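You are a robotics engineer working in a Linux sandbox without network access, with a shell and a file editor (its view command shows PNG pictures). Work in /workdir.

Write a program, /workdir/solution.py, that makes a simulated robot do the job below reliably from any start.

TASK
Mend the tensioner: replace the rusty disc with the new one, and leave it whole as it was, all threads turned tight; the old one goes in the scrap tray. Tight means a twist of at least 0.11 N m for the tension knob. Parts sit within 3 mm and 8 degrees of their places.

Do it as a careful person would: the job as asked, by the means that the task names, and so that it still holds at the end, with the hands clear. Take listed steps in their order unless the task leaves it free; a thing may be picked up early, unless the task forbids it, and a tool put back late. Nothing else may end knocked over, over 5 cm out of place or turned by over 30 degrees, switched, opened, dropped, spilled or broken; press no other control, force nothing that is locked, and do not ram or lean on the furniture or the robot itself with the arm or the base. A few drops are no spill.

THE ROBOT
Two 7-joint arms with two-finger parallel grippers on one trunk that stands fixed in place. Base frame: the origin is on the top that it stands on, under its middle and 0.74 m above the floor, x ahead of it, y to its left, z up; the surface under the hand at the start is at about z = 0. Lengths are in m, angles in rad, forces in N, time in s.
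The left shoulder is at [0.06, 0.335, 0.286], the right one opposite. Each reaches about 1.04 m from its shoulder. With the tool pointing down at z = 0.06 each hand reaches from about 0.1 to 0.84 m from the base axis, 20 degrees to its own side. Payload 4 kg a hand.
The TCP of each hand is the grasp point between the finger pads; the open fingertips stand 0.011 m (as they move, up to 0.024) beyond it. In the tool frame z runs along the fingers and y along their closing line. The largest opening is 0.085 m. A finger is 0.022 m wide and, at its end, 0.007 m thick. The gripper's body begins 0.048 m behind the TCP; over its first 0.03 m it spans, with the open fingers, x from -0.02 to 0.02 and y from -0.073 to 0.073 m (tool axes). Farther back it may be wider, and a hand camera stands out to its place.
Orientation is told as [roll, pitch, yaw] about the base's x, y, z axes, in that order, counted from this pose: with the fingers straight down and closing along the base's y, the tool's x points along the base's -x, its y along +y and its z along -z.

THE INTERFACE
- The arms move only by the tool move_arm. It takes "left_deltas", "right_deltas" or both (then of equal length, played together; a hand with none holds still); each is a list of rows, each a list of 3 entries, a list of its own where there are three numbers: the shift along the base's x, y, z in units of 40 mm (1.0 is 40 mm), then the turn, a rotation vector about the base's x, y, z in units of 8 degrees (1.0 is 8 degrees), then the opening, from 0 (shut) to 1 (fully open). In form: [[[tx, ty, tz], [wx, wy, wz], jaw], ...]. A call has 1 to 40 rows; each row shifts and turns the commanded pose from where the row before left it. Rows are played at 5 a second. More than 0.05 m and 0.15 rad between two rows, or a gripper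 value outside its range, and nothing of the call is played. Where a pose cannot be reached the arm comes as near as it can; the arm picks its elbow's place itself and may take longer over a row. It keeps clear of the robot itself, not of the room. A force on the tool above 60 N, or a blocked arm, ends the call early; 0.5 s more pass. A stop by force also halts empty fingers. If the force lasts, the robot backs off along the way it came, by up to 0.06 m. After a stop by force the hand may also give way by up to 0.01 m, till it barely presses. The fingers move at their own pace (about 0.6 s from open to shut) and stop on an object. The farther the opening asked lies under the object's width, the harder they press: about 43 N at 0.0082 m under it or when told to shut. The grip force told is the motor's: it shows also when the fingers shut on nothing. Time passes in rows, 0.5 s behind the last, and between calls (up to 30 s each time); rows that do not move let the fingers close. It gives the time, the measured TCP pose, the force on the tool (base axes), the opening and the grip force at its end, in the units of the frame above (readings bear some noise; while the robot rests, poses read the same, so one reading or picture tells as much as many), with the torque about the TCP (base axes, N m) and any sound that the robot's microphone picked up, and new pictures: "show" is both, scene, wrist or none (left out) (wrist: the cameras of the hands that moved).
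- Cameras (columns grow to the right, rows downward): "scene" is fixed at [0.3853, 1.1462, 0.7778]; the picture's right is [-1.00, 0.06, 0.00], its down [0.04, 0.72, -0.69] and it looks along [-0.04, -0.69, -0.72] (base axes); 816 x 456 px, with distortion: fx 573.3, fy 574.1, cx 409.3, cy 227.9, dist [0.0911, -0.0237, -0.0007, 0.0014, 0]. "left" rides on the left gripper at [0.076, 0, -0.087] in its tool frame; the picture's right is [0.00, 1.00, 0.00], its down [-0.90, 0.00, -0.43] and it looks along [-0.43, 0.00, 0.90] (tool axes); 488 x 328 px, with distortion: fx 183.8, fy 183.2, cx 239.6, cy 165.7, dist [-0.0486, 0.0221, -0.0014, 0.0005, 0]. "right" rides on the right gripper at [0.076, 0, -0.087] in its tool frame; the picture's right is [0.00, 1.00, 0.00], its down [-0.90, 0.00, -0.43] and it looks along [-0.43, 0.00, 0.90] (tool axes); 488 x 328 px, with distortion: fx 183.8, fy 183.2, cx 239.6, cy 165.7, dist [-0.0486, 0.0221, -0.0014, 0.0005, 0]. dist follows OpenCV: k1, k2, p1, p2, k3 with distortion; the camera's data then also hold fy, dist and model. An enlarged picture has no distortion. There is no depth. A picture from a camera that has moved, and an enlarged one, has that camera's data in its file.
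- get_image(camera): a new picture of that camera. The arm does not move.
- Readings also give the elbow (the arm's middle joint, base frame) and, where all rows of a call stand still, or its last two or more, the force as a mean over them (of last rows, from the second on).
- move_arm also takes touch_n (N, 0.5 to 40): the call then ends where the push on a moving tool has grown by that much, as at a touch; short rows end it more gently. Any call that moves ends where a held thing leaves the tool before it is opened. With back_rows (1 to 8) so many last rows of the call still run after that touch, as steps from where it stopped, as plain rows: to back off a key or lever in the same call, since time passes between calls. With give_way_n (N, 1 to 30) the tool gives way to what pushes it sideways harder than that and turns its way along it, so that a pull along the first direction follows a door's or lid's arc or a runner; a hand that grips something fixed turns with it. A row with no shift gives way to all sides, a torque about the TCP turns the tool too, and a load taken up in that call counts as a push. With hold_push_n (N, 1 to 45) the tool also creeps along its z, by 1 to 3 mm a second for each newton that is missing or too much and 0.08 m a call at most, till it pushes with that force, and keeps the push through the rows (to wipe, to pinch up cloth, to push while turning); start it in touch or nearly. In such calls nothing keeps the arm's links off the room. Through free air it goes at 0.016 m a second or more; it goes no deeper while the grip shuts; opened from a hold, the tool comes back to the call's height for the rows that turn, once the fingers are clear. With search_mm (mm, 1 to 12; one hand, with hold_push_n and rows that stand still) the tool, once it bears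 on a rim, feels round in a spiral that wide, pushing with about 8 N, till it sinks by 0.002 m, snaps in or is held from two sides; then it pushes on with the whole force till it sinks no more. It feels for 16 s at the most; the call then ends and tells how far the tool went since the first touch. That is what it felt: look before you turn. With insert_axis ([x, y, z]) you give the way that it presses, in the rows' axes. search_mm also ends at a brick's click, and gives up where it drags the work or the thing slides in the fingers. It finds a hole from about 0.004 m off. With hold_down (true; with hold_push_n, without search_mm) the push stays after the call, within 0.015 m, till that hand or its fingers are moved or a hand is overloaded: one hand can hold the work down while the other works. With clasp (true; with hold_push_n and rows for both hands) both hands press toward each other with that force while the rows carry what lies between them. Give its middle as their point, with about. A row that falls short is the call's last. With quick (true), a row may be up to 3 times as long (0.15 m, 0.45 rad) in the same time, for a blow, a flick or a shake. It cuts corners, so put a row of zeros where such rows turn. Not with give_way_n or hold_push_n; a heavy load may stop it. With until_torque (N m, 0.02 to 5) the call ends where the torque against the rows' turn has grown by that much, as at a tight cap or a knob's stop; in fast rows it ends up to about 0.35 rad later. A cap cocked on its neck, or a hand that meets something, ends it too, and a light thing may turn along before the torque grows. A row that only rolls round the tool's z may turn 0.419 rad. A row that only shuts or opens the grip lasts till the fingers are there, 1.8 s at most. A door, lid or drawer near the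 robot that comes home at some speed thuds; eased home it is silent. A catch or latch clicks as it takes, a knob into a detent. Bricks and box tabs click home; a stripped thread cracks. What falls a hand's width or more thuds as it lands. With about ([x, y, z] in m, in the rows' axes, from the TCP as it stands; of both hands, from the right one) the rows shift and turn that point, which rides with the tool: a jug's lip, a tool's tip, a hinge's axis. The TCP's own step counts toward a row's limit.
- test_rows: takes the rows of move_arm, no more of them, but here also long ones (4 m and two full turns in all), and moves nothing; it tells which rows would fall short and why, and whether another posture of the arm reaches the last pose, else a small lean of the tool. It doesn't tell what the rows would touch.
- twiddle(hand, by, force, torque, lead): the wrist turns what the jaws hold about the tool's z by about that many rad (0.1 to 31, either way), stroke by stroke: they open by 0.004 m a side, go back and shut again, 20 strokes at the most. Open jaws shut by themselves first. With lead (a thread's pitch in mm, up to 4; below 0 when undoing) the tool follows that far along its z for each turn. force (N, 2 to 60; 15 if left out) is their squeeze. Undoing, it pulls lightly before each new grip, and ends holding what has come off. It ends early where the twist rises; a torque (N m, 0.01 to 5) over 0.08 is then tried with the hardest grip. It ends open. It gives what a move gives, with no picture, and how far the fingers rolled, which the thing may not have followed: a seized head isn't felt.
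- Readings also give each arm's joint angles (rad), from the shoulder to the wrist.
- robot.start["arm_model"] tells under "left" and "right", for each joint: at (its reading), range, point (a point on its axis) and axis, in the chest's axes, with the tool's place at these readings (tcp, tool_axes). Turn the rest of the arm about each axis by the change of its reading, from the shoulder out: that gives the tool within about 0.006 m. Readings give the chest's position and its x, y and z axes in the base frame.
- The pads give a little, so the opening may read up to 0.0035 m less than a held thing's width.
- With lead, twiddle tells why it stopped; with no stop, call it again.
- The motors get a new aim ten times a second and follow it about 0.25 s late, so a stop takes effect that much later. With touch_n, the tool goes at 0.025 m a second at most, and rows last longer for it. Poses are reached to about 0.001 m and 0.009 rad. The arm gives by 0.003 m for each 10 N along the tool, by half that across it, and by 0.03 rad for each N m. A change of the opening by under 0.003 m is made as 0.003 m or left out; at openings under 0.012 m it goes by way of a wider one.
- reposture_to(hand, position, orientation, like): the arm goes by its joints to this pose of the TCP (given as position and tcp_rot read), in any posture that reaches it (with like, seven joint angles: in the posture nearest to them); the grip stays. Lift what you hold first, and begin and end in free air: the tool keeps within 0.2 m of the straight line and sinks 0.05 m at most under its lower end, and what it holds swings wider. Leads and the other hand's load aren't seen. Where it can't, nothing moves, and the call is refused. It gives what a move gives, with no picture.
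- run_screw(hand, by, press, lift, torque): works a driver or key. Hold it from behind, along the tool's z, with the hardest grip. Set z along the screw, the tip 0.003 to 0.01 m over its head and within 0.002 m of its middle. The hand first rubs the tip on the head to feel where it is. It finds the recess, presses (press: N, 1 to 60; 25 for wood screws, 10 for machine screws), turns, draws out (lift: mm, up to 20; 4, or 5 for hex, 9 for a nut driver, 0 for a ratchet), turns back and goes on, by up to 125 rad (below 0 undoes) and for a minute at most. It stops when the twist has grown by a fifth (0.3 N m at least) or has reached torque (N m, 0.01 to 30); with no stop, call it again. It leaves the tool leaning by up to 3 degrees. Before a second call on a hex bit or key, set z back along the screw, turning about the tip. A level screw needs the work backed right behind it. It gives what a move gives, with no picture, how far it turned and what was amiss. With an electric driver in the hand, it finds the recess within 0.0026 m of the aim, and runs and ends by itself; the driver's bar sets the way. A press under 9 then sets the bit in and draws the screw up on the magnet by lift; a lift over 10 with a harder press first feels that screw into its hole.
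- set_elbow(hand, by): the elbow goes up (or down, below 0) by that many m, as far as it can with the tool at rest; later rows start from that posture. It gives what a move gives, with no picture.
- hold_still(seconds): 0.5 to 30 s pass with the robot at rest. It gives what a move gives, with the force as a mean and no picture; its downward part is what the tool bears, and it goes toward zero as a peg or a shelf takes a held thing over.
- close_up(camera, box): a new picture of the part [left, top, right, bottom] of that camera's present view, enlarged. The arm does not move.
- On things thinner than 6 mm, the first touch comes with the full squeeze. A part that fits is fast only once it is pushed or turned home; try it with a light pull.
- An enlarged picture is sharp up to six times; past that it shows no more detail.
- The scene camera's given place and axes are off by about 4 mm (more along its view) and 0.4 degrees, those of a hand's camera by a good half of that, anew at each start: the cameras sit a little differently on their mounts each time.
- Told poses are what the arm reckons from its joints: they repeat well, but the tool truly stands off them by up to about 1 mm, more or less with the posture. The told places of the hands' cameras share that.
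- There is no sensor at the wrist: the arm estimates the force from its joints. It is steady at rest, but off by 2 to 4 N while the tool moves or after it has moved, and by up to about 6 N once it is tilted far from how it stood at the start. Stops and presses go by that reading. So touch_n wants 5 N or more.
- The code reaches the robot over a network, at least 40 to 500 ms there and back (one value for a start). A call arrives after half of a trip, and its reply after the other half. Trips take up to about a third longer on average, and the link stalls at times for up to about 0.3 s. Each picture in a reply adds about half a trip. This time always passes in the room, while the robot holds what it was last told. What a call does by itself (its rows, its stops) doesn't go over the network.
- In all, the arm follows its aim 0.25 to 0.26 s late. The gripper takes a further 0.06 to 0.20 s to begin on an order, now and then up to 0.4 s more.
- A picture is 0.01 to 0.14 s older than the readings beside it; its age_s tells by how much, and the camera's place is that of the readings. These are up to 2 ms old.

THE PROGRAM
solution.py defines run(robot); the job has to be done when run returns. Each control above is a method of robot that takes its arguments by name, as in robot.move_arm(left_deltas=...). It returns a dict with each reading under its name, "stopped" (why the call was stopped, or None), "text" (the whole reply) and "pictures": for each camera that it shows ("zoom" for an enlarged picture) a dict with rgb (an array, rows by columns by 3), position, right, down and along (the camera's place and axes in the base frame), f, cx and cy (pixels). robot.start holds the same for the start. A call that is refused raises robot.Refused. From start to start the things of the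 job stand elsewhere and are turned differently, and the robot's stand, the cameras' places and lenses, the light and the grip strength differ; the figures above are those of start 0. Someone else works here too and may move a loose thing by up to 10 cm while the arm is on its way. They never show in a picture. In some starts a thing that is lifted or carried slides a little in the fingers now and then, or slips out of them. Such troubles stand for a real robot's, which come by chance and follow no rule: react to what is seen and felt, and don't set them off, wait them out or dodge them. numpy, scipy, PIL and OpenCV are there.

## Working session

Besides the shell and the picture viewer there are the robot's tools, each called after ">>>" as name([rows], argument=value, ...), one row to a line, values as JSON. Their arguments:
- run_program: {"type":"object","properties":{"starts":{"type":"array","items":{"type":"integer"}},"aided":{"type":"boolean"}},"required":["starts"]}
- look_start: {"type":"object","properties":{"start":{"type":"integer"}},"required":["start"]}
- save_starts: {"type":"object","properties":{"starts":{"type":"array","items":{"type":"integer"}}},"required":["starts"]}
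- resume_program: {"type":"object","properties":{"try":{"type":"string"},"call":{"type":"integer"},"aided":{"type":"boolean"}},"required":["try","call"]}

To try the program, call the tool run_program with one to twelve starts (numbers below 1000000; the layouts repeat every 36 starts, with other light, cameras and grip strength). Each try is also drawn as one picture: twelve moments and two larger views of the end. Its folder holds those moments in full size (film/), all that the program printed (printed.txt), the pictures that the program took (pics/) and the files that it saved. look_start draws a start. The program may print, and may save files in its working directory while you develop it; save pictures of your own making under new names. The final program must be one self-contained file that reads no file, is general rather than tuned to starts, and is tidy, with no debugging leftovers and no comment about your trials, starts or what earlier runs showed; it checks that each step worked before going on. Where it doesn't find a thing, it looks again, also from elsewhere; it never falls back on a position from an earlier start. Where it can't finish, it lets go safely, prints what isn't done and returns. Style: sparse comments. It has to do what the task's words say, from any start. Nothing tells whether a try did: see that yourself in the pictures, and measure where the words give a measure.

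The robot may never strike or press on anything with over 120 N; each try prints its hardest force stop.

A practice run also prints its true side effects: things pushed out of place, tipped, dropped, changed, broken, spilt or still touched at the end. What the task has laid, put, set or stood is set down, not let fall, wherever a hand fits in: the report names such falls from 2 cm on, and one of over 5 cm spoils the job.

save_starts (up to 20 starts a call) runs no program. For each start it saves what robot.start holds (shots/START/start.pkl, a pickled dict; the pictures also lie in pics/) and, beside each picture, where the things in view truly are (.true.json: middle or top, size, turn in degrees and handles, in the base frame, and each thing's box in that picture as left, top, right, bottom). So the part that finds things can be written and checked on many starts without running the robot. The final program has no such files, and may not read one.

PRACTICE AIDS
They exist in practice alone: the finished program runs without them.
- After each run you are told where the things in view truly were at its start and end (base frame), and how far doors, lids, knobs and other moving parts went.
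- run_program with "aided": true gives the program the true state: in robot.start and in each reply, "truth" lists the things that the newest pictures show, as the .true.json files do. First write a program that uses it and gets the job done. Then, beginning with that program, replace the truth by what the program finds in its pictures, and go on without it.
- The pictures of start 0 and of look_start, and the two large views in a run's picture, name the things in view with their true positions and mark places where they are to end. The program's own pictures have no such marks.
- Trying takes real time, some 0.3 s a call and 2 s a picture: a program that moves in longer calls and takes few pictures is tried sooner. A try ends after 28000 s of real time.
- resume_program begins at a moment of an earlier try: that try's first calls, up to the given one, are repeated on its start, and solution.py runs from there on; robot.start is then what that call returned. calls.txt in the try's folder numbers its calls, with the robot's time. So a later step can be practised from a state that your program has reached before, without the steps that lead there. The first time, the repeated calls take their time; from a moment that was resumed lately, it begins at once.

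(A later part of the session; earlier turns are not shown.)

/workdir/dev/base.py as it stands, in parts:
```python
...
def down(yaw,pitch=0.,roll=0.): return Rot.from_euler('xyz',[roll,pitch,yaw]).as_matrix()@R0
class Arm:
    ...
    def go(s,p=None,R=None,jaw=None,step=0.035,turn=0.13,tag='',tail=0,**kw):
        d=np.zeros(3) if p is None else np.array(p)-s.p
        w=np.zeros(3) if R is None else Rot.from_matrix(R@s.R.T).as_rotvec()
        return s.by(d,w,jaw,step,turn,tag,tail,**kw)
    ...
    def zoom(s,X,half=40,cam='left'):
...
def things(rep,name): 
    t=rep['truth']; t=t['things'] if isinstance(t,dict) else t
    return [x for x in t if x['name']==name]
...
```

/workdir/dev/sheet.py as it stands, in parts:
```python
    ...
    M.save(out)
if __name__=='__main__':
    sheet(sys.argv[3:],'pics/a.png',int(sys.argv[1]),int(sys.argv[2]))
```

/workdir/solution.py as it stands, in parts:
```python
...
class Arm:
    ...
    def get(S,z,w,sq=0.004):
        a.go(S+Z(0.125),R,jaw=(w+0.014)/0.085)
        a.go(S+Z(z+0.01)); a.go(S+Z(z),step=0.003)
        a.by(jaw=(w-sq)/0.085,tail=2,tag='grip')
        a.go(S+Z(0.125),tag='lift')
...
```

>>> resume_program(try="runs/007_start0", call=96, aided=true)

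```text
start 0: the program ran to its end; ended at 690 s after 96 calls; force stops 0; side effects: none; picture: runs/008_start0/film.png
truly, at the start (base frame, m): tensioner plate middle [0.525, 0.556, 0.045], turned -133.0 degrees; disc middle [0.554, 0.726, 0.024], turned -129.0 degrees; pressure collar middle [0.558, 0.58, 0.051], turned -133.0 degrees; tension spring middle [0.558, 0.58, 0.062], turned -133.0 degrees; disc middle [0.504, 0.521, 0.044], turned -133.0 degrees; pressure collar middle [0.504, 0.521, 0.051], turned -133.0 degrees; tension spring middle [0.504, 0.521, 0.062], turned -133.0 degrees; tension knob middle [0.558, 0.58, 0.078], turned -133.0 degrees; tension knob middle [0.504, 0.521, 0.078], turned -133.0 degrees; rusty disc middle [0.558, 0.58, 0.044], turned -133.0 degrees; scrap top [0.342, 0.467, 0.013], turned -129.0 degrees; scrap tray middle [0.342, 0.467, 0.02], turned -129.0 degrees; tensioner leaflet middle [0.518, 0.215, 0.133], turned -126.0 degrees; repair board middle [0.476, 0.583, 0.016], turned -129.0 degrees
truly, at the end (base frame, m): tensioner plate middle [0.526, 0.555, 0.045], turned -134.0 degrees; disc middle [0.56, 0.579, 0.044], turned -129.0 degrees; pressure collar middle [0.559, 0.578, 0.051], turned -134.0 degrees; tension spring middle [0.558, 0.579, 0.062], turned -141.0 degrees; disc middle [0.504, 0.521, 0.044], turned -134.0 degrees; pressure collar middle [0.504, 0.521, 0.051], turned -134.0 degrees; tension spring middle [0.504, 0.521, 0.062], turned -134.0 degrees; tension knob middle [0.56, 0.579, 0.078], turned -129.0 degrees; tension knob middle [0.504, 0.521, 0.078], turned -134.0 degrees; rusty disc middle [0.342, 0.466, 0.016], turned -126.0 degrees; scrap top [0.342, 0.467,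 0.013], turned -129.0 degrees; repair board middle [0.475, 0.584, 0.016], turned -129.0 degrees; scrap tray middle [0.342, 0.467, 0.02], turned -129.0 degrees; tensioner leaflet middle [0.518, 0.215, 0.133], turned -126.0 degrees
  16.7  125.1] [-0.002, 0.0, -0.803] [0.9, -2.3, -0.1] [0.3, -0.01, 0.01] 0.04 
 [-163.3   17.6   43.5] [-0.004, 0.0, -0.803] [-0.7, -1.2, 1.0] [0.09, -0.08, -0.13] 0.04 
 [-163.5   16.6   34.5] [-0.002, -0.002, -0.803] [-1.6, -0.7, -0.4] [0.28, -0.27, -0.16] 0.04 
grip [-163.4   16.6   34.5] [-0.002, 0.0, -0.803] [-1.7, -0.7, -0.4] [0.27, -0.26, -0.15] 0.0256 
lift [-162.9   17.   125.3] [0.002, -0.002, -0.801] [-0.8, 0.5, 1.1] [0.14, -0.12, -0.06] 0.0256 
over [ -0.4   0.7 124.9] [0.0, 0.0, -0.799] [-1.2, -0.8, 0.0] [0.21, -0.23, -0.14] 0.0256 
near [  1.3  -0.8 107.2] [0.0, 0.0, -0.799] [0.2, 0.3, 0.2] [-0.08, -0.05, 0.0] 0.0256 
fine [  0.2  -0.3 106.8] [0.0, 0.0, -0.799] [0.1, 1.0, -0.6] [-0.12, -0.13, -0.07] 0.0256 
fine [  0.2  -0.3 106.7] [0.0, 0.0, -0.799] [0.2, 1.0, -0.7] [-0.13, -0.12, -0.09] 0.0256 
fine [ -0.8   0.7 106.7] [0.0, 0.0, -0.799] [0.1, 0.9, -0.1] [-0.06, -0.15, -0.08] 0.0256 
fine [  0.2  -0.7 107.9] [0.0, 0.0, -0.799] [0.1, -0.2, -0.8] [0.05, 0.02, -0.1] 0.0256 
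fine [  0.2   0.8 106.6] [0.0, 0.0, -0.799] [-1.9, -0.9, -0.5] [0.15, -0.46, -0.02] 0.0256 
in [ -0.3   0.2 101.2] [0.0, 0.0, -0.799] [-1.3, -2.5, -0.2] [0.37, -0.39, -0.18] 0.0256 stopped in row 9 (left hand): the force 
   TRUTH n knob [0.559, 0.579, 0.084] y-118.0 t0 z[0.076, 0.092] | n knob [0.504, 0.521, 0.078] y-133.0 t0 z[0.07, 0.086]
twiddle [  1.2  -0.7 101.1] [0.009, -0.01, 0.248] [-0.8, -0.3, 1.5] [0.09, -0.02, -0.23] 0.0388 
   > fingers rolled: 17.802
   > strokes: 6
   TRUTH  plate [0.526, 0.555, 0.045] y-133.0 t0 z[0.009, 0.08] | n knob [0.559, 0.579, 0.081] y-58.0 t0 z[0.073, 0.089] | n knob [0.504, 0.521, 0.078] y-133.0 t0 z[0.07, 0.086]
twiddle [  1.5  -0.8 102.4] [0.011, -0.011, 0.237] [-1.5, -2.6, 0.1] [0.43, -0.21, -0.06] 0.0388 
   > fingers rolled: 15.708
   > strokes: 6
   TRUTH  plate [0.526, 0.555, 0.045] y-133.0 t0 z[0.009, 0.08] | n knob [0.559, 0.579, 0.079] y121.0 t0 z[0.071, 0.087] | n knob [0.504, 0.521, 0.078] y-133.0 t0 z[0.07, 0.086]
twiddle [  1.   -1.3 102.3] [-0.012, 0.004, -3.089] [-1.0, 0.6, 2.8] [-0.07, 0.04, -0.17] 0.0384 the twist at the wrist rose to the torqu
   > fingers rolled: 4.276
   > strokes: 4
   > stopped: the twist at the wrist rose to the torque asked for
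   TRUTH  plate [0.526, 0.555, 0.045] y-134.0 t0 z[0.009, 0.08] | n knob [0.56, 0.579, 0.078] y-129.0 t0 z[0.07, 0.086] | n knob [0.504, 0.521, 0.078] y-134.0 t0 z[0.07, 0.086]
 [ -0.3  -0.5 150.8] [-0.012, 0.005, -3.089] [-1.3, -1.3, 0.8] [0.2, -0.2, -0.16] 0.0224
```

```bash
cd /workdir; cut -c1-150 runs/008_start0/printed.txt | head -50
```

```text
-x [  0.9   0.3 106.5] [-0.003, 0.004, -0.803] [1.1, -0.4, 0.5] [0.18, 0.08, -0.18] 0.0335 
-x [  0.9   0.3 106.6] [-0.003, 0.004, -0.803] [1.1, -0.4, 0.4] [0.18, 0.08, -0.18] 0.0335 
-x [  0.2   0.4 106.3] [-0.003, 0.004, -0.803] [1.3, -0.6, 1.1] [0.19, 0.17, -0.17] 0.0335 
-x [  0.2   0.3 106.2] [-0.003, 0.004, -0.803] [1.4, -0.6, 1.1] [0.18, 0.18, -0.17] 0.0335 
-x [  0.2   0.3 106.2] [-0.003, 0.004, -0.803] [1.4, -0.5, 1.0] [0.2, 0.17, -0.17] 0.0335 
-x [ -0.9   0.3 106.3] [-0.003, 0.004, -0.803] [-0.2, 0.2, 0.3] [0.09, -0.11, -0.16] 0.0335 
+x [ -0.9   0.3 106.2] [-0.003, 0.004, -0.803] [-0.2, 0.2, 0.2] [0.09, -0.11, -0.16] 0.0335 
+x [  0.    0.3 106. ] [-0.003, 0.004, -0.803] [-0.3, -2.3, 0.3] [0.52, -0.16, -0.14] 0.0335 
+x [  0.    0.4 106. ] [-0.003, 0.004, -0.803] [-0.3, -2.3, 0.3] [0.51, -0.16, -0.14] 0.0335 
+x [  0.    0.4 106. ] [-0.003, 0.004, -0.803] [-0.3, -2.3, 0.3] [0.51, -0.16, -0.15] 0.0335 
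+x [9.000e-01 1.000e-01 1.061e+02] [-0.003, 0.004, -0.803] [0.7, -0.3, 1.6] [0.17, 0.09, -0.15] 0.0335 
+x [9.000e-01 1.000e-01 1.061e+02] [-0.003, 0.004, -0.803] [0.8, -0.4, 1.6] [0.17, 0.12, -0.15] 0.0335 
-y [9.00e-01 1.00e-01 1.06e+02] [-0.003, 0.004, -0.803] [0.7, -0.3, 1.6] [0.16, 0.11, -0.15] 0.0335 
-y [  0.7  -1.1 107.2] [-0.003, 0.004, -0.803] [0.5, -0.5, 1.6] [0.06, 0.01, -0.15] 0.0335 
-y [  0.6  -0.9 107.1] [-0.003, 0.004, -0.803] [0.5, -0.5, 1.6] [0.05, 0.01, -0.14] 0.0335 
-y [  0.6  -0.9 107.1] [-0.003, 0.004, -0.803] [0.4, -0.5, 1.6] [0.06, 0.0, -0.15] 0.0335 
+y [  0.6  -0.9 107.1] [-0.003, 0.004, -0.803] [0.5, -0.4, 1.6] [0.04, 0.0, -0.15] 0.0335 
+y [  0.6  -0.9 107.1] [-0.003, 0.004, -0.803] [0.5, -0.5, 1.6] [0.07, 0.0, -0.15] 0.0335 
+y [  1.    0.5 106.9] [-0.003, 0.004, -0.803] [-0.8, -1.9, 1.8] [0.24, -0.09, -0.25] 0.0335 
+y [  1.    0.5 106.7] [-0.003, 0.004, -0.803] [-0.6, -1.9, 1.7] [0.24, -0.07, -0.25] 0.0335 
hold_still [  1.    0.5 106.7] [-0.003, 0.004, -0.803] [-0.7, -1.9, 1.6] [0.25, -0.09, -0.25] 0.0335 
over [  0.   -0.9 116.3] [0.002, -0.003, -0.803] [-0.2, -1.6, 1.4] [0.31, 0.04, -0.09] 0.0335 
near [  0.    0.5 103.8] [0.0, -0.003, -0.803] [-1.5, -0.7, 0.6] [0.13, -0.27, 0.01] 0.0335 
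fine [  0.7   0.5 105.1] [0.002, -0.003, -0.803] [-1.1, -0.5, 1.2] [0.08, -0.1, -0.05] 0.0335 
fine [ -0.6  -0.7 104.7] [0.002, -0.003, -0.803] [-2.0, -0.1, 0.8] [0.01, -0.37, -0.08] 0.0335 
fine [  0.2   0.7 104.4] [0.002, -0.003, -0.803] [-1.3, -0.5, 0.9] [0.13, -0.34, -0.16] 0.0335 
fine [  0.   -0.6 104.2] [0.002, -0.003, -0.803] [-2.7, -0.9, 0.5] [0.21, -0.45, -0.17] 0.0335 
fine [  0.   -0.4 104.2] [0.002, -0.003, -0.803] [-2.7, -0.8, 0.5] [0.2, -0.43, -0.17] 0.0335 
in [-0.1  0.6 96.7] [0.0, -0.003, -0.803] [-0.2, -2.3, -0.2] [0.42, -0.08, 0.05] 0.0335 
down [-0.1  0.1 62.1] [0.002, -0.003, -0.803] [0.1, -0.8, 4.4] [0.01, 0.18, 0.01] 0.0335 
open [-0.4 -0.2 60.3] [0.002, -0.003, -0.803] [-0.5, -1.6, 1.6] [0.08, -0.02, -0.11] 0.046 
up [1.000e-01 6.000e-01 1.259e+02] [0.004, -0.003, -0.803] [-0.8, -0.4, 0.9] [0.22, -0.16, 0.0] 0.046 
   TRUTH disc [0.559, 0.579, 0.044] y-129.0 t0 z[0.041, 0.047] | collar [0.472, 0.69, 0.013] y-133.0 t0 z[0.009, 0.017] | spring [0.435, 0.643, 0.017]
 [-87.  110.9 123.9] [-0.003, -0.002, -0.803] [0.1, -1.6, 0.2] [0.13, -0.12, -0.1] 0.036 
 [-86.5 110.6  43.6] [-0.006, 0.002, -0.803] [-0.3, 0.0, -0.9] [-0.09, -0.11, 0.04] 0.036 
 [-86.8 111.1  34.3] [-0.004, 0.002, -0.803] [-0.3, -2.0, 1.4] [0.32, -0.05, -0.07] 0.036 
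grip [-86.6 111.3  34.8] [-0.004, 0.002, -0.796] [-0.1, -1.8, 1.1] [0.35, -0.06, -0.18] 0.022 
lift [-87.2 110.9 126.1] [-0.004, 0.002, -0.796] [-1.7, -0.9, 0.2] [0.17, -0.25, -0.16] 0.022 
over [-3.000e-01  1.000e-01  1.177e+02] [0.002, -0.002, -0.804] [-1.4, -0.9, -0.1] [0.17, -0.18, -0.16] 0.022 
near [3.000e-01 1.000e-01 1.056e+02] [0.002, -0.003, -0.804] [-1.2, -0.1, 0.5] [0.04, -0.21, -0.18] 0.022 
fine [5.000e-01 1.000e-01 1.076e+02] [0.002, -0.003, -0.804] [-1.7, -0.1, -0.4] [0.01, -0.21, -0.17] 0.022 
fine [-1.00e+00 -1.00e-01  1.06e+02] [0.002, -0.003, -0.804] [-1.0, -0.7, 0.5] [0.05, -0.23, -0.15] 0.022 
fine [  0.6   0.2 106. ] [0.002, -0.003, -0.804] [-1.6, -2.2, 0.2] [0.3, -0.32, -0.15] 0.022 
fine [  0.3   0.2 107.2] [0.002, -0.003, -0.804] [-3.2, -1.5, 0.2] [0.31, -0.49, -0.23] 0.022 
fine [ -0.4  -0.6 106.8] [0.002, -0.003, -0.804] [-2.4, 0.2, -0.9] [0.1, -0.33, -0.08] 0.022 
in [-0.5 -0.2 98.9] [0.002, -0.003, -0.804] [0.8, -0.1, 1.4] [0.06, 0.07, 0.02] 0.022 
down [-0.6 -0.5 72.5] [0.002, -0.003, -0.804] [-2.0, -2.4, 0.7] [0.39, -0.34, -0.03] 0.022 stopped in row 15 (left hand): the force
open [-0.6 -0.4 72.5] [0.002, -0.003, -0.804] [-2.0, -2.4, 0.9] [0.38, -0.34, -0.03] 0.034 
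up [-1.000e-01 -5.000e-01  1.248e+02] [0.004, -0.003, -0.804] [1.0, -0.9, 0.8] [0.14, 0.12, -0.19] 0.034 
   TRUTH disc [0.559, 0.579, 0.044] y-129.0 t0 z[0.041, 0.047] | collar [0.559, 0.578, 0.051] y-134.0 t0 z[0.047, 0.055] | spring [0.435, 0.643, 0.017
```

```bash
cd /workdir; cat dev/base.py > solution.py; cat >> solution.py <<'E'
def run(robot):
    a=Arm(robot); a.rep=lambda t:None
    log=[]
    orig=robot.close_up
    class W:
        def __getattr__(s,n): return getattr(robot,n)
        def close_up(s,**k):
            r=orig(**k); log.append(dict(tag=tag[0],rep=a.last,zoom=r['pictures']['zoom'],truth=r.get('truth'))); return r
    a.r=W(); tag=['']
    Z=lambda z:np.array([0,0,z])
    B=np.array(things(robot.start,'repair board')[0]['centre']); B[2]=0
    R=down(-0.785)
    a.go(B+Z(0.30)-R[:,0]*0.0,R,show='wrist'); tag[0]='over'
    T=a.last
    a.r.close_up(camera='left',box=[110,20,370,194])
    P=np.array(things(T,'rusty disc')[0]['centre']); P[2]=0
    N=np.array(min(things(T,'disc'),key=lambda t:t['centre'][2])['centre'])
    a.go(P+Z(0.17)); tag[0]='high'; a.zoom(P+Z(0.07),33)
    for y in (0.2,-0.785,-1.9,-3.0):
        a.go(P+Z(0.125),down(y),jaw=0.6); tag[0]='knob'; a.zoom(P+Z(0.07),36)
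    a.go(None,R)
    a.go([N[0],N[1],0.125]); tag[0]='disc_high'; a.zoom(N,33)
    a.go([N[0],N[1],0.085]); tag[0]='disc'; a.zoom(N,28)
    a.go([N[0],N[1],0.125])
    S=np.array(things(T,'scrap tray')[0]['centre'])
    a.go([S[0],S[1],0.14],show='wrist'); tag[0]='tray'; a.zoom(S,70)
    print(a.last['left_joint angles'])
    pickle.dump(log,open('log.pkl','wb'))
E
```

```text
(no output)
```

>>> run_program(starts=[1,2,3,4,6,8,10,11,12,16,21,34], aided=true)

```text
start 1: the program ran to its end; ended at 23 s after 20 calls; force stops 0; side effects: none; picture: runs/009_start1/film.png
truly, at the start (base frame, m): tensioner plate middle [0.416, 0.534, 0.045], turned -148.0 degrees; disc middle [0.485, 0.592, 0.026], turned -148.0 degrees; pressure collar middle [0.455, 0.549, 0.051], turned -148.0 degrees; tension spring middle [0.455, 0.549, 0.062], turned -148.0 degrees; disc middle [0.387, 0.506, 0.044], turned -148.0 degrees; pressure collar middle [0.387, 0.506, 0.051], turned -148.0 degrees; tension spring middle [0.387, 0.506, 0.062], turned -148.0 degrees; tension knob middle [0.454, 0.549, 0.078], turned -148.0 degrees; tension knob middle [0.387, 0.506, 0.078], turned -148.0 degrees; rusty disc middle [0.455, 0.549, 0.044], turned -148.0 degrees; scrap top [0.263, 0.408, 0.013], turned -144.0 degrees; tensioner leaflet middle [0.451, 0.134, 0.133], turned -133.0 degrees; repair board middle [0.369, 0.478, 0.016], turned -146.0 degrees; scrap tray middle [0.263, 0.408, 0.02], turned -144.0 degrees
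truly, at the end (base frame, m): tensioner plate middle [0.416, 0.534, 0.045], turned -148.0 degrees; disc middle [0.485, 0.592, 0.026], turned -148.0 degrees; pressure collar middle [0.455, 0.549, 0.051], turned -148.0 degrees; tension spring middle [0.455, 0.549, 0.062], turned -148.0 degrees; disc middle [0.387, 0.506, 0.044], turned -148.0 degrees; pressure collar middle [0.387, 0.506, 0.051], turned -148.0 degrees; tension spring middle [0.387, 0.506, 0.062], turned -148.0 degrees; tension knob middle [0.454, 0.549, 0.078], turned -148.0 degrees; tension knob middle [0.387, 0.506, 0.078], turned -148.0 degrees; rusty disc middle [0.455, 0.549, 0.044], turned -148.0 degrees; scrap top [0.263, 0.408, 0.013], turned -144.0 degrees; scrap tray middle [0.263, 0.408, 0.02], turned -144.0 degrees; repair board middle [0.369, 0.478, 0.016], turned -146.0 degrees; tensioner leaflet middle [0.451, 0.134, 0.133], turned -133.0 degrees
[-0.038, 0.075, 0.354, 2.452, -0.038, 0.62, -1.941]

start 2: the program ran to its end; ended at 33 s after 20 calls; force stops 0; side effects: none; picture: runs/009_start2/film.png
truly, at the start (base frame, m): tensioner plate middle [0.35, 0.586, 0.045], turned -131.0 degrees; disc middle [0.478, 0.681, 0.024], turned -141.0 degrees; disc middle [0.33, 0.551, 0.044], turned -131.0 degrees; pressure collar middle [0.33, 0.551, 0.051], turned -131.0 degrees; tension spring middle [0.33, 0.551, 0.062], turned -131.0 degrees; tension knob middle [0.383, 0.611, 0.078], turned -131.0 degrees; tension knob middle [0.33, 0.551, 0.078], turned -131.0 degrees; rusty disc middle [0.383, 0.611, 0.044], turned -131.0 degrees; scrap top [0.218, 0.47, 0.013], turned -141.0 degrees; repair board middle [0.373, 0.557, 0.016], turned -141.0 degrees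; tensioner leaflet middle [0.486, 0.289, 0.133], turned -138.0 degrees; scrap tray middle [0.218, 0.47, 0.02], turned -141.0 degrees
truly, at the end (base frame, m): tensioner plate middle [0.35, 0.586, 0.045], turned -131.0 degrees; disc middle [0.478, 0.681, 0.024], turned -141.0 degrees; pressure collar middle [0.383, 0.611, 0.051], turned -131.0 degrees; tension spring middle [0.383, 0.611, 0.062], turned -131.0 degrees; disc middle [0.33, 0.551, 0.044], turned -131.0 degrees; pressure collar middle [0.33, 0.551, 0.051], turned -131.0 degrees; tension spring middle [0.33, 0.551, 0.062], turned -131.0 degrees; tension knob middle [0.383, 0.611, 0.078], turned -131.0 degrees; tension knob middle [0.33, 0.551, 0.078], turned -131.0 degrees; rusty disc middle [0.383, 0.611, 0.044], turned -131.0 degrees; scrap top [0.218, 0.47, 0.013], turned -141.0 degrees; scrap tray middle [0.218, 0.47, 0.02], turned -141.0 degrees; repair board middle [0.373, 0.557, 0.016], turned -141.0 degrees; tensioner leaflet middle [0.486, 0.289, 0.133], turned -138.0 degrees
[-0.513, 0.061, 0.234, 2.47, -0.028, 0.606, -1.587]

start 3: the program ran to its end; ended at 27 s after 20 calls; force stops 0; side effects: none; picture: runs/009_start3/film.png
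truly, at the start (base frame, m): tensioner plate middle [0.386, 0.479, 0.045], turned -160.0 degrees; disc middle [0.454, 0.6, 0.024], turned -131.0 degrees; pressure collar middle [0.426, 0.485, 0.051], turned -160.0 degrees; tension spring middle [0.426, 0.485, 0.062], turned -160.0 degrees; disc middle [0.351, 0.458, 0.044], turned -160.0 degrees; pressure collar middle [0.351, 0.458, 0.051], turned -160.0 degrees; tension spring middle [0.351, 0.458, 0.062], turned -160.0 degrees; tension knob middle [0.426, 0.485, 0.078], turned -160.0 degrees; tension knob middle [0.351, 0.458, 0.078], turned -160.0 degrees; rusty disc middle [0.426, 0.485, 0.044], turned -160.0 degrees; scrap top [0.292, 0.35, 0.013], turned 121.0 degrees; tensioner leaflet middle [0.421, 0.125, 0.133], turned -132.0 degrees; repair board middle [0.372, 0.459, 0.016], turned -131.0 degrees; scrap tray middle [0.292, 0.35, 0.02], turned 121.0 degrees
truly, at the end (base frame, m): tensioner plate middle [0.386, 0.479, 0.045], turned -160.0 degrees; pressure collar middle [0.426, 0.485, 0.051], turned -160.0 degrees; tension spring middle [0.426, 0.485, 0.062], turned -160.0 degrees; disc middle [0.351, 0.458, 0.044], turned -160.0 degrees; pressure collar middle [0.351, 0.458, 0.051], turned -160.0 degrees; tension spring middle [0.351, 0.458, 0.062], turned -160.0 degrees; tension knob middle [0.426, 0.485, 0.078], turned -160.0 degrees; tension knob middle [0.351, 0.458, 0.078], turned -160.0 degrees; rusty disc middle [0.426, 0.485, 0.044], turned -160.0 degrees; scrap top [0.292, 0.35, 0.013], turned 121.0 degrees; scrap tray middle [0.292, 0.35, 0.02], turned 121.0 degrees; repair board middle [0.372, 0.459, 0.016], turned -131.0 degrees; tensioner leaflet middle [0.421, 0.125, 0.133],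 turned -132.0 degrees
[0.129, 0.11, 0.239, 2.407, -0.037, 0.625, -2.217]

start 4: the program ran to its end; ended at 25 s after 20 calls; force stops 0; side effects: none; picture: runs/009_start4/film.png
truly, at the start (base frame, m): tensioner plate middle [0.386, 0.608, 0.045], turned -115.0 degrees; disc middle [0.475, 0.732, 0.024], turned -126.0 degrees; pressure collar middle [0.411, 0.641, 0.051], turned -115.0 degrees; disc middle [0.377, 0.569, 0.044], turned -115.0 degrees; pressure collar middle [0.377, 0.569, 0.051], turned -115.0 degrees; tension spring middle [0.377, 0.569, 0.062], turned -115.0 degrees; tension knob middle [0.411, 0.641, 0.078], turned -115.0 degrees; tension knob middle [0.377, 0.569, 0.078], turned -115.0 degrees; rusty disc middle [0.411, 0.641, 0.044], turned -115.0 degrees; scrap top [0.277, 0.462, 0.013], turned -126.0 degrees; tensioner leaflet middle [0.477, 0.243, 0.133], turned -136.0 degrees; repair board middle [0.404, 0.585, 0.016], turned -126.0 degrees; scrap tray middle [0.277, 0.462, 0.02], turned -126.0 degrees
truly, at the end (base frame, m): tensioner plate middle [0.386, 0.608, 0.045], turned -115.0 degrees; disc middle [0.475, 0.732, 0.024], turned -126.0 degrees; pressure collar middle [0.411, 0.641, 0.051], turned -115.0 degrees; tension spring middle [0.411, 0.641, 0.062], turned -115.0 degrees; disc middle [0.377, 0.569, 0.044], turned -115.0 degrees; pressure collar middle [0.377, 0.569, 0.051], turned -115.0 degrees; tension spring middle [0.377, 0.569, 0.062], turned -115.0 degrees; tension knob middle [0.411, 0.641, 0.078], turned -115.0 degrees; tension knob middle [0.377, 0.569, 0.078], turned -115.0 degrees; rusty disc middle [0.411, 0.641, 0.044], turned -115.0 degrees; scrap top [0.277, 0.462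, 0.013], turned -126.0 degrees; scrap tray middle [0.277, 0.462, 0.02], turned -126.0 degrees; repair board middle [0.404, 0.585, 0.016], turned -126.0 degrees; tensioner leaflet middle [0.477, 0.243, 0.133], turned -136.0 degrees
[-0.644, 0.155, -0.099, 2.349, 0.019, 0.628, -1.827]

start 6: the program ran to its end; ended at 24 s after 20 calls; force stops 0; side effects: none; picture: runs/009_start6/film.png
truly, at the start (base frame, m): tensioner plate middle [0.404, 0.446, 0.045], turned -157.0 degrees; disc middle [0.508, 0.603, 0.024], turned -137.0 degrees; pressure collar middle [0.443, 0.454, 0.051], turned -157.0 degrees; tension spring middle [0.443, 0.454, 0.062], turned -157.0 degrees; disc middle [0.37, 0.423, 0.044], turned -157.0 degrees; pressure collar middle [0.37, 0.423, 0.051], turned -157.0 degrees; tension spring middle [0.37, 0.423, 0.062], turned -157.0 degrees; tension knob middle [0.443, 0.454, 0.078], turned -157.0 degrees; tension knob middle [0.37, 0.423, 0.078], turned -157.0 degrees; rusty disc middle [0.443, 0.454, 0.044], turned -157.0 degrees; scrap top [0.261, 0.376, 0.013], turned -137.0 degrees; tensioner leaflet middle [0.508, 0.191, 0.133], turned -136.0 degrees; repair board middle [0.41, 0.472, 0.016], turned -137.0 degrees; scrap tray middle [0.261, 0.376, 0.02], turned -137.0 degrees
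truly, at the end (base frame, m): tensioner plate middle [0.404, 0.446, 0.045], turned -157.0 degrees; disc middle [0.508, 0.603, 0.024], turned -137.0 degrees; pressure collar middle [0.443, 0.454, 0.051], turned -157.0 degrees; tension spring middle [0.443, 0.454, 0.062], turned -157.0 degrees; disc middle [0.37, 0.423, 0.044], turned -157.0 degrees; pressure collar middle [0.37, 0.423, 0.051], turned -157.0 degrees; tension spring middle [0.37, 0.423, 0.062], turned -157.0 degrees; tension knob middle [0.443, 0.454, 0.078], turned -157.0 degrees; tension knob middle [0.37, 0.423, 0.078], turned -157.0 degrees; rusty disc middle [0.443, 0.454, 0.044], turned -157.0 degrees; scrap top [0.261, 0.376, 0.013], turned -137.0 degrees; scrap tray middle [0.261, 0.376, 0.02], turned -137.0 degrees; repair board middle [0.41, 0.472, 0.016], turned -137.0 degrees; tensioner leaflet middle [0.508, 0.191, 0.133], turned -136.0 degrees
[-0.162, 0.056, 0.072, 2.471, -0.009, 0.616, -2.112]

start 8: the program ran to its end; ended at 27 s after 20 calls; force stops 0; side effects: none; picture: runs/009_start8/film.png
truly, at the start (base frame, m): tensioner plate middle [0.498, 0.537, 0.045], turned -126.0 degrees; disc middle [0.468, 0.623, 0.024], turned -131.0 degrees; pressure collar middle [0.528, 0.565, 0.051], turned -126.0 degrees; tension spring middle [0.528, 0.565, 0.062], turned -126.0 degrees; disc middle [0.481, 0.5, 0.044], turned -126.0 degrees; pressure collar middle [0.481, 0.5, 0.051], turned -126.0 degrees; tension spring middle [0.481, 0.5, 0.062], turned -126.0 degrees; tension knob middle [0.528, 0.565, 0.078], turned -126.0 degrees; tension knob middle [0.481, 0.5, 0.078], turned -126.0 degrees; rusty disc middle [0.528, 0.565, 0.044], turned -126.0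 degrees; scrap top [0.352, 0.394, 0.013], turned 34.0 degrees; tensioner leaflet middle [0.48, 0.162, 0.133], turned -123.0 degrees; repair board middle [0.385, 0.483, 0.016], turned -131.0 degrees; scrap tray middle [0.352, 0.394, 0.02], turned 34.0 degrees
truly, at the end (base frame, m): tensioner plate middle [0.498, 0.537, 0.045], turned -126.0 degrees; disc middle [0.468, 0.623, 0.024], turned -131.0 degrees; pressure collar middle [0.528, 0.565, 0.051], turned -126.0 degrees; tension spring middle [0.528, 0.565, 0.062], turned -126.0 degrees; disc middle [0.481, 0.5, 0.044], turned -126.0 degrees; pressure collar middle [0.481, 0.5, 0.051], turned -126.0 degrees; tension spring middle [0.481, 0.5, 0.062], turned -126.0 degrees; tension knob middle [0.528, 0.565, 0.078], turned -126.0 degrees; tension knob middle [0.481, 0.5, 0.078], turned -126.0 degrees; rusty disc middle [0.528, 0.565, 0.044], turned -126.0 degrees; scrap top [0.352, 0.394, 0.013], turned 34.0 degrees; scrap tray middle [0.352, 0.394, 0.02], turned 34.0 degrees; repair board middle [0.385, 0.483, 0.016], turned -131.0 degrees; tensioner leaflet middle [0.48, 0.162, 0.133], turned -123.0 degrees
[-0.086, 0.239, 0.155, 2.231, -0.054, 0.668, -2.077]

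start 10: the program ran to its end; ended at 24 s after 20 calls; force stops 0; side effects: none; picture: runs/009_start10/film.png
truly, at the start (base frame, m): tensioner plate middle [0.276, 0.535, 0.045], turned -176.0 degrees; disc middle [0.379, 0.677, 0.024], turned -130.0 degrees; pressure collar middle [0.316, 0.53, 0.051], turned -176.0 degrees; disc middle [0.237, 0.524, 0.044], turned -176.0 degrees; pressure collar middle [0.237, 0.524, 0.051], turned -176.0 degrees; tension knob middle [0.316, 0.53, 0.078], turned -176.0 degrees; tension knob middle [0.237, 0.524, 0.078], turned -176.0 degrees; rusty disc middle [0.316, 0.53, 0.044], turned -176.0 degrees; scrap top [0.165, 0.419, 0.013], turned -130.0 degrees; repair board middle [0.3, 0.535, 0.016], turned -130.0 degrees; tensioner leaflet middle [0.35, 0.165, 0.133], turned -141.0 degrees; scrap tray middle [0.165, 0.419, 0.02], turned -130.0 degrees
truly, at the end (base frame, m): tensioner plate middle [0.276, 0.535, 0.045], turned -176.0 degrees; disc middle [0.379, 0.677, 0.024], turned -130.0 degrees; pressure collar middle [0.316, 0.53, 0.051], turned -176.0 degrees; tension spring middle [0.316, 0.53, 0.062], turned -176.0 degrees; disc middle [0.237, 0.524, 0.044], turned -176.0 degrees; pressure collar middle [0.237, 0.524, 0.051], turned -176.0 degrees; tension knob middle [0.316, 0.53, 0.078], turned -176.0 degrees; tension knob middle [0.237, 0.524, 0.078], turned -176.0 degrees; rusty disc middle [0.316, 0.53, 0.044], turned -176.0 degrees; scrap top [0.165, 0.419, 0.013], turned -130.0 degrees; scrap tray middle [0.165, 0.419, 0.02], turned -130.0 degrees; repair board middle [0.3, 0.535, 0.016], turned -130.0 degrees; tensioner leaflet middle [0.35, 0.165, 0.133], turned -141.0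 degrees
   > left hand out of reach, approached as far as the arm can: row 9 (row 9: joint 4 at its end (1 is at the shoulder); short by 0.009 m and 0.0 rad)
[-0.548, -0.007, 0.204, 2.55, 0.0, 0.592, -1.599]

start 11: the program ran to its end; ended at 34 s after 20 calls; force stops 0; side effects: none; picture: runs/009_start11/film.png
truly, at the start (base frame, m): tensioner plate middle [0.355, 0.53, 0.045], turned -108.0 degrees; disc middle [0.465, 0.642, 0.024], turned -132.0 degrees; disc middle [0.35, 0.49, 0.044], turned -108.0 degrees; pressure collar middle [0.35, 0.49, 0.051], turned -108.0 degrees; tension knob middle [0.375, 0.566, 0.078], turned -108.0 degrees; tension knob middle [0.35, 0.49, 0.078], turned -108.0 degrees; rusty disc middle [0.375, 0.566, 0.044], turned -108.0 degrees; scrap top [0.24, 0.395, 0.013], turned -132.0 degrees; tensioner leaflet middle [0.432, 0.211, 0.133], turned -135.0 degrees; repair board middle [0.38, 0.504, 0.016], turned -132.0 degrees; scrap tray middle [0.24, 0.395, 0.02], turned -132.0 degrees
truly, at the end (base frame, m): tensioner plate middle [0.355, 0.53, 0.045], turned -108.0 degrees; pressure collar middle [0.375, 0.566, 0.051], turned -108.0 degrees; tension spring middle [0.375, 0.566, 0.062], turned -108.0 degrees; disc middle [0.35, 0.49, 0.044], turned -108.0 degrees; pressure collar middle [0.35, 0.49, 0.051], turned -108.0 degrees; tension spring middle [0.35, 0.49, 0.062], turned -108.0 degrees; tension knob middle [0.375, 0.566, 0.078], turned -108.0 degrees; tension knob middle [0.35, 0.49, 0.078], turned -108.0 degrees; rusty disc middle [0.375, 0.566, 0.044], turned -108.0 degrees; scrap top [0.24, 0.395, 0.013], turned -132.0 degrees; scrap tray middle [0.24, 0.395, 0.02], turned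 -132.0 degrees; repair board middle [0.38, 0.504, 0.016], turned -132.0 degrees; tensioner leaflet middle [0.432, 0.211, 0.133], turned -135.0 degrees
   > head pan, tilt: [1.038, 0.744]
   > head pan, tilt: [1.038, 0.744]
   > head pan, tilt: [1.038, 0.744]
   > head pan, tilt: [1.038, 0.744]
   > head pan, tilt: [1.038, 0.744]
   > head pan, tilt: [1.038, 0.744]
   > head pan, tilt: [1.038, 0.744]
   > head pan, tilt: [1.038, 0.744]
   > head pan, tilt: [1.038, 0.744]
   > head pan, tilt: [1.038, 0.744]
   > head pan, tilt: [1.038, 0.744]
[0.049, 0.012, 0.41, 2.519, -0.002, 0.609, -1.995]

start 12: the program ran to its end; ended at 24 s after 20 calls; force stops 0; side effects: none; picture: runs/009_start12/film.png
truly, at the start (base frame, m): tensioner plate middle [0.382, 0.554, 0.045], turned -141.0 degrees; disc middle [0.465, 0.706, 0.024], turned -137.0 degrees; pressure collar middle [0.418, 0.573, 0.051], turned -141.0 degrees; tension spring middle [0.418, 0.573, 0.062], turned -141.0 degrees; disc middle [0.356, 0.523, 0.044], turned -141.0 degrees; pressure collar middle [0.356, 0.523, 0.051], turned -141.0 degrees; tension spring middle [0.356, 0.523, 0.062], turned -141.0 degrees; tension knob middle [0.418, 0.573, 0.078], turned -141.0 degrees; tension knob middle [0.356, 0.523, 0.078], turned -141.0 degrees; rusty disc middle [0.418, 0.573, 0.044], turned -141.0 degrees; scrap top [0.222, 0.476, 0.013], turned -137.0 degrees; repair board middle [0.37, 0.574, 0.016], turned -137.0 degrees; tensioner leaflet middle [0.481, 0.262, 0.133], turned -128.0 degrees; scrap tray middle [0.222, 0.476, 0.02], turned -137.0 degrees
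truly, at the end (base frame, m): tensioner plate middle [0.382, 0.554, 0.045], turned -141.0 degrees; disc middle [0.465, 0.706, 0.024], turned -137.0 degrees; pressure collar middle [0.418, 0.573, 0.051], turned -141.0 degrees; tension spring middle [0.418, 0.573, 0.062], turned -141.0 degrees; disc middle [0.356, 0.523, 0.044], turned -141.0 degrees; pressure collar middle [0.356, 0.523, 0.051], turned -141.0 degrees; tension spring middle [0.356, 0.523, 0.062], turned -141.0 degrees; tension knob middle [0.418, 0.573, 0.078], turned -141.0 degrees; tension knob middle [0.356, 0.523, 0.078], turned -141.0 degrees; rusty disc middle [0.418, 0.573, 0.044], turned -141.0 degrees; scrap top [0.222, 0.476, 0.013], turned -137.0 degrees; scrap tray middle [0.222, 0.476, 0.02], turned -137.0 degrees; repair board middle [0.37, 0.574, 0.016], turned -137.0 degrees; tensioner leaflet middle [0.481, 0.262, 0.133], turned -128.0 degrees
[-0.213, 0.075, 0.576, 2.454, -0.079, 0.621, -1.504]

start 16: the program ran to its end; ended at 34 s after 20 calls; force stops 0; side effects: none; picture: runs/009_start16/film.png
truly, at the start (base frame, m): tensioner plate middle [0.4, 0.589, 0.045], turned -144.0 degrees; disc middle [0.419, 0.688, 0.024], turned -126.0 degrees; pressure collar middle [0.437, 0.606, 0.051], turned -144.0 degrees; disc middle [0.372, 0.559, 0.044], turned -144.0 degrees; tension knob middle [0.437, 0.606, 0.078], turned -144.0 degrees; tension knob middle [0.372, 0.559, 0.078], turned -144.0 degrees; rusty disc middle [0.437, 0.606, 0.044], turned -144.0 degrees; scrap top [0.268, 0.485, 0.013], turned -105.0 degrees; repair board middle [0.349, 0.541, 0.016], turned -126.0 degrees; tensioner leaflet middle [0.405, 0.172, 0.133], turned -141.0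 degrees; scrap tray middle [0.268, 0.485, 0.02], turned -105.0 degrees
truly, at the end (base frame, m): tensioner plate middle [0.4, 0.589, 0.045], turned -144.0 degrees; disc middle [0.419, 0.688, 0.024], turned -126.0 degrees; pressure collar middle [0.437, 0.606, 0.051], turned -144.0 degrees; tension spring middle [0.437, 0.606, 0.062], turned -144.0 degrees; disc middle [0.372, 0.559, 0.044], turned -144.0 degrees; pressure collar middle [0.372, 0.559, 0.051], turned -144.0 degrees; tension spring middle [0.372, 0.559, 0.062], turned -144.0 degrees; tension knob middle [0.437, 0.606, 0.078], turned -144.0 degrees; tension knob middle [0.372, 0.559, 0.078], turned -144.0 degrees; rusty disc middle [0.437, 0.606, 0.044], turned -144.0 degrees; scrap top [0.268, 0.485, 0.013], turned -105.0 degrees; scrap tray middle [0.268, 0.485, 0.02], turned -105.0 degrees; repair board middle [0.349, 0.541, 0.016], turned -126.0 degrees; tensioner leaflet middle [0.405, 0.172, 0.133], turned -141.0 degrees
[-0.237, 0.169, 0.463, 2.344, -0.12, 0.644, -1.564]

start 21: the program ran to its end; ended at 23 s after 20 calls; force stops 0; side effects: none; picture: runs/009_start21/film.png
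truly, at the start (base frame, m): tensioner plate middle [0.429, 0.548, 0.045], turned -104.0 degrees; disc middle [0.433, 0.634, 0.026], turned -133.0 degrees; pressure collar middle [0.447, 0.585, 0.051], turned -104.0 degrees; disc middle [0.428, 0.508, 0.044], turned -104.0 degrees; pressure collar middle [0.428, 0.508, 0.051], turned -104.0 degrees; tension knob middle [0.447, 0.585, 0.078], turned -104.0 degrees; tension knob middle [0.428, 0.507, 0.078], turned -104.0 degrees; rusty disc middle [0.447, 0.585, 0.044], turned -104.0 degrees; scrap top [0.324, 0.38, 0.013], turned 84.0 degrees; tensioner leaflet middle [0.412, 0.181, 0.133], turned -133.0 degrees; repair board middle [0.337, 0.502, 0.016], turned -136.0 degrees; scrap tray middle [0.324, 0.38, 0.02], turned 84.0 degrees
truly, at the end (base frame, m): tensioner plate middle [0.429, 0.548, 0.045], turned -104.0 degrees; disc middle [0.433, 0.634, 0.026], turned -133.0 degrees; pressure collar middle [0.447, 0.585, 0.051], turned -104.0 degrees; disc middle [0.428, 0.508, 0.044], turned -104.0 degrees; pressure collar middle [0.428, 0.508, 0.051], turned -104.0 degrees; tension spring middle [0.428, 0.508, 0.062], turned -104.0 degrees; tension knob middle [0.447, 0.585, 0.078], turned -104.0 degrees; tension knob middle [0.428, 0.507, 0.078], turned -104.0 degrees; rusty disc middle [0.447, 0.585, 0.044], turned -104.0 degrees; scrap top [0.324, 0.38, 0.013], turned 84.0 degrees; scrap tray middle [0.324, 0.38, 0.02], turned 84.0 degrees; repair board middle [0.337, 0.502, 0.016], turned -136.0 degrees; tensioner leaflet middle [0.412, 0.181, 0.133], turned -133.0 degrees
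[-0.213, 0.182, -0.026, 2.309, 0.01, 0.642, -2.178]

start 34: the program ran to its end; ended at 24 s after 20 calls; force stops 0; side effects: none; picture: runs/009_start34/film.png
truly, at the start (base frame, m): tensioner plate middle [0.366, 0.583, 0.045], turned -129.0 degrees; disc middle [0.425, 0.649, 0.026], turned -135.0 degrees; pressure collar middle [0.398, 0.608, 0.051], turned -129.0 degrees; disc middle [0.348, 0.547, 0.044], turned -129.0 degrees; pressure collar middle [0.347, 0.547, 0.051], turned -129.0 degrees; tension knob middle [0.398, 0.608, 0.078], turned -129.0 degrees; tension knob middle [0.347, 0.546, 0.078], turned -129.0 degrees; rusty disc middle [0.398, 0.608, 0.044], turned -129.0 degrees; scrap top [0.185, 0.414, 0.013], turned -136.0 degrees; tensioner leaflet middle [0.387, 0.19, 0.133], turned -140.0 degrees; repair board middle [0.331, 0.516, 0.016], turned -136.0 degrees; scrap tray middle [0.185, 0.414, 0.02], turned -136.0 degrees
truly, at the end (base frame, m): tensioner plate middle [0.367, 0.582, 0.045], turned -130.0 degrees; disc middle [0.425, 0.649, 0.026], turned -135.0 degrees; pressure collar middle [0.399, 0.607, 0.051], turned -130.0 degrees; tension spring middle [0.399, 0.608, 0.062], turned -130.0 degrees; disc middle [0.348, 0.546, 0.044], turned -129.0 degrees; pressure collar middle [0.348, 0.546, 0.051], turned -130.0 degrees; tension spring middle [0.347, 0.547, 0.062], turned -129.0 degrees; tension knob middle [0.398, 0.608, 0.078], turned -130.0 degrees; tension knob middle [0.347, 0.546, 0.078], turned -130.0 degrees; rusty disc middle [0.399, 0.608, 0.044], turned -130.0 degrees; scrap top [0.185, 0.414, 0.013], turned -136.0 degrees; scrap tray middle [0.185, 0.414, 0.02], turned -136.0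 degrees; repair board middle [0.331, 0.516, 0.016], turned -136.0 degrees; tensioner leaflet middle [0.387, 0.19, 0.133], turned -140.0 degrees
   > left hand out of reach, approached as far as the arm can: row 10 (row 10: joint 4 at its end (1 is at the shoulder); short by 0.031 m and 0.0 rad)
[-0.216, -0.003, 0.417, 2.539, 0.003, 0.611, -1.728]
```

```bash
cd /workdir; ls -d runs/*; ls -la --time-style=full-iso runs/*/log.pkl
```

```text
runs/003_start0
runs/004_start0
runs/005_start0
runs/006_start0
runs/007_start0
runs/008_start0
runs/009_start1
runs/009_start10
runs/009_start11
runs/009_start12
runs/009_start16
runs/009_start2
runs/009_start21
runs/009_start3
runs/009_start34
runs/009_start4
runs/009_start6
runs/009_start8
-rw-r--r-- 1 agent agent 5325241 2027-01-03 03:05:32.197086390 +0000 runs/009_start1/log.pkl
-rw-r--r-- 1 agent agent 5321866 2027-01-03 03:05:21.485085998 +0000 runs/009_start10/log.pkl
-rw-r--r-- 1 agent agent 5320263 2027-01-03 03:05:25.556144516 +0000 runs/009_start11/log.pkl
-rw-r--r-- 1 agent agent 5325313 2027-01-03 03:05:31.617978314 +0000 runs/009_start12/log.pkl
-rw-r--r-- 1 agent agent 5319196 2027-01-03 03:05:23.799813530 +0000 runs/009_start16/log.pkl
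-rw-r--r-- 1 agent agent 5323279 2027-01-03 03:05:13.927537539 +0000 runs/009_start2/log.pkl
-rw-r--r-- 1 agent agent 5321200 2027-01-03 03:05:09.041085543 +0000 runs/009_start21/log.pkl
-rw-r--r-- 1 agent agent 5325142 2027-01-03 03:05:11.259395378 +0000 runs/009_start3/log.pkl
-rw-r--r-- 1 agent agent 5321817 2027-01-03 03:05:23.058681655 +0000 runs/009_start34/log.pkl
-rw-r--r-- 1 agent agent 5322967 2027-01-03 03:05:32.046455279 +0000 runs/009_start4/log.pkl
-rw-r--r-- 1 agent agent 5325273 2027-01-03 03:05:09.085688457 +0000 runs/009_start6/log.pkl
-rw-r--r-- 1 agent agent 5325241 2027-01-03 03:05:34.006235662 +0000 runs/009_start8/log.pkl
```

```bash
cd /workdir; cat > dev/v1.py <<'E'
import pickle,glob,numpy as np,cv2,sys
def grid(ims,cols,w,out='pics/a.png'):
    ims=[cv2.resize(i,(w,int(i.shape[0]*w/i.shape[1])),interpolation=cv2.INTER_AREA) for i in ims]
    h=max(i.shape[0] for i in ims); M=np.zeros((h*((len(ims)+cols-1)//cols),w*cols,3),np.uint8)
    for j,i in enumerate(ims): M[j//cols*h:j//cols*h+i.shape[0],j%cols*w:j%cols*w+w]=i
    cv2.imwrite(out,M[...,::-1])
if __name__=='__main__':
    ims=[]
    for f in sorted(glob.glob('runs/009*/log.pkl')):
        L=pickle.load(open(f,'rb'))
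        for k in (0,3,7):
            i=L[k]['zoom']['rgb'].copy(); cv2.putText(i,f.split('/')[1][9:],(5,25),0,0.8,(255,255,0),2); ims.append(i)
    grid(ims,6,300)
E
python3 dev/v1.py
```

```text
(no output)
```

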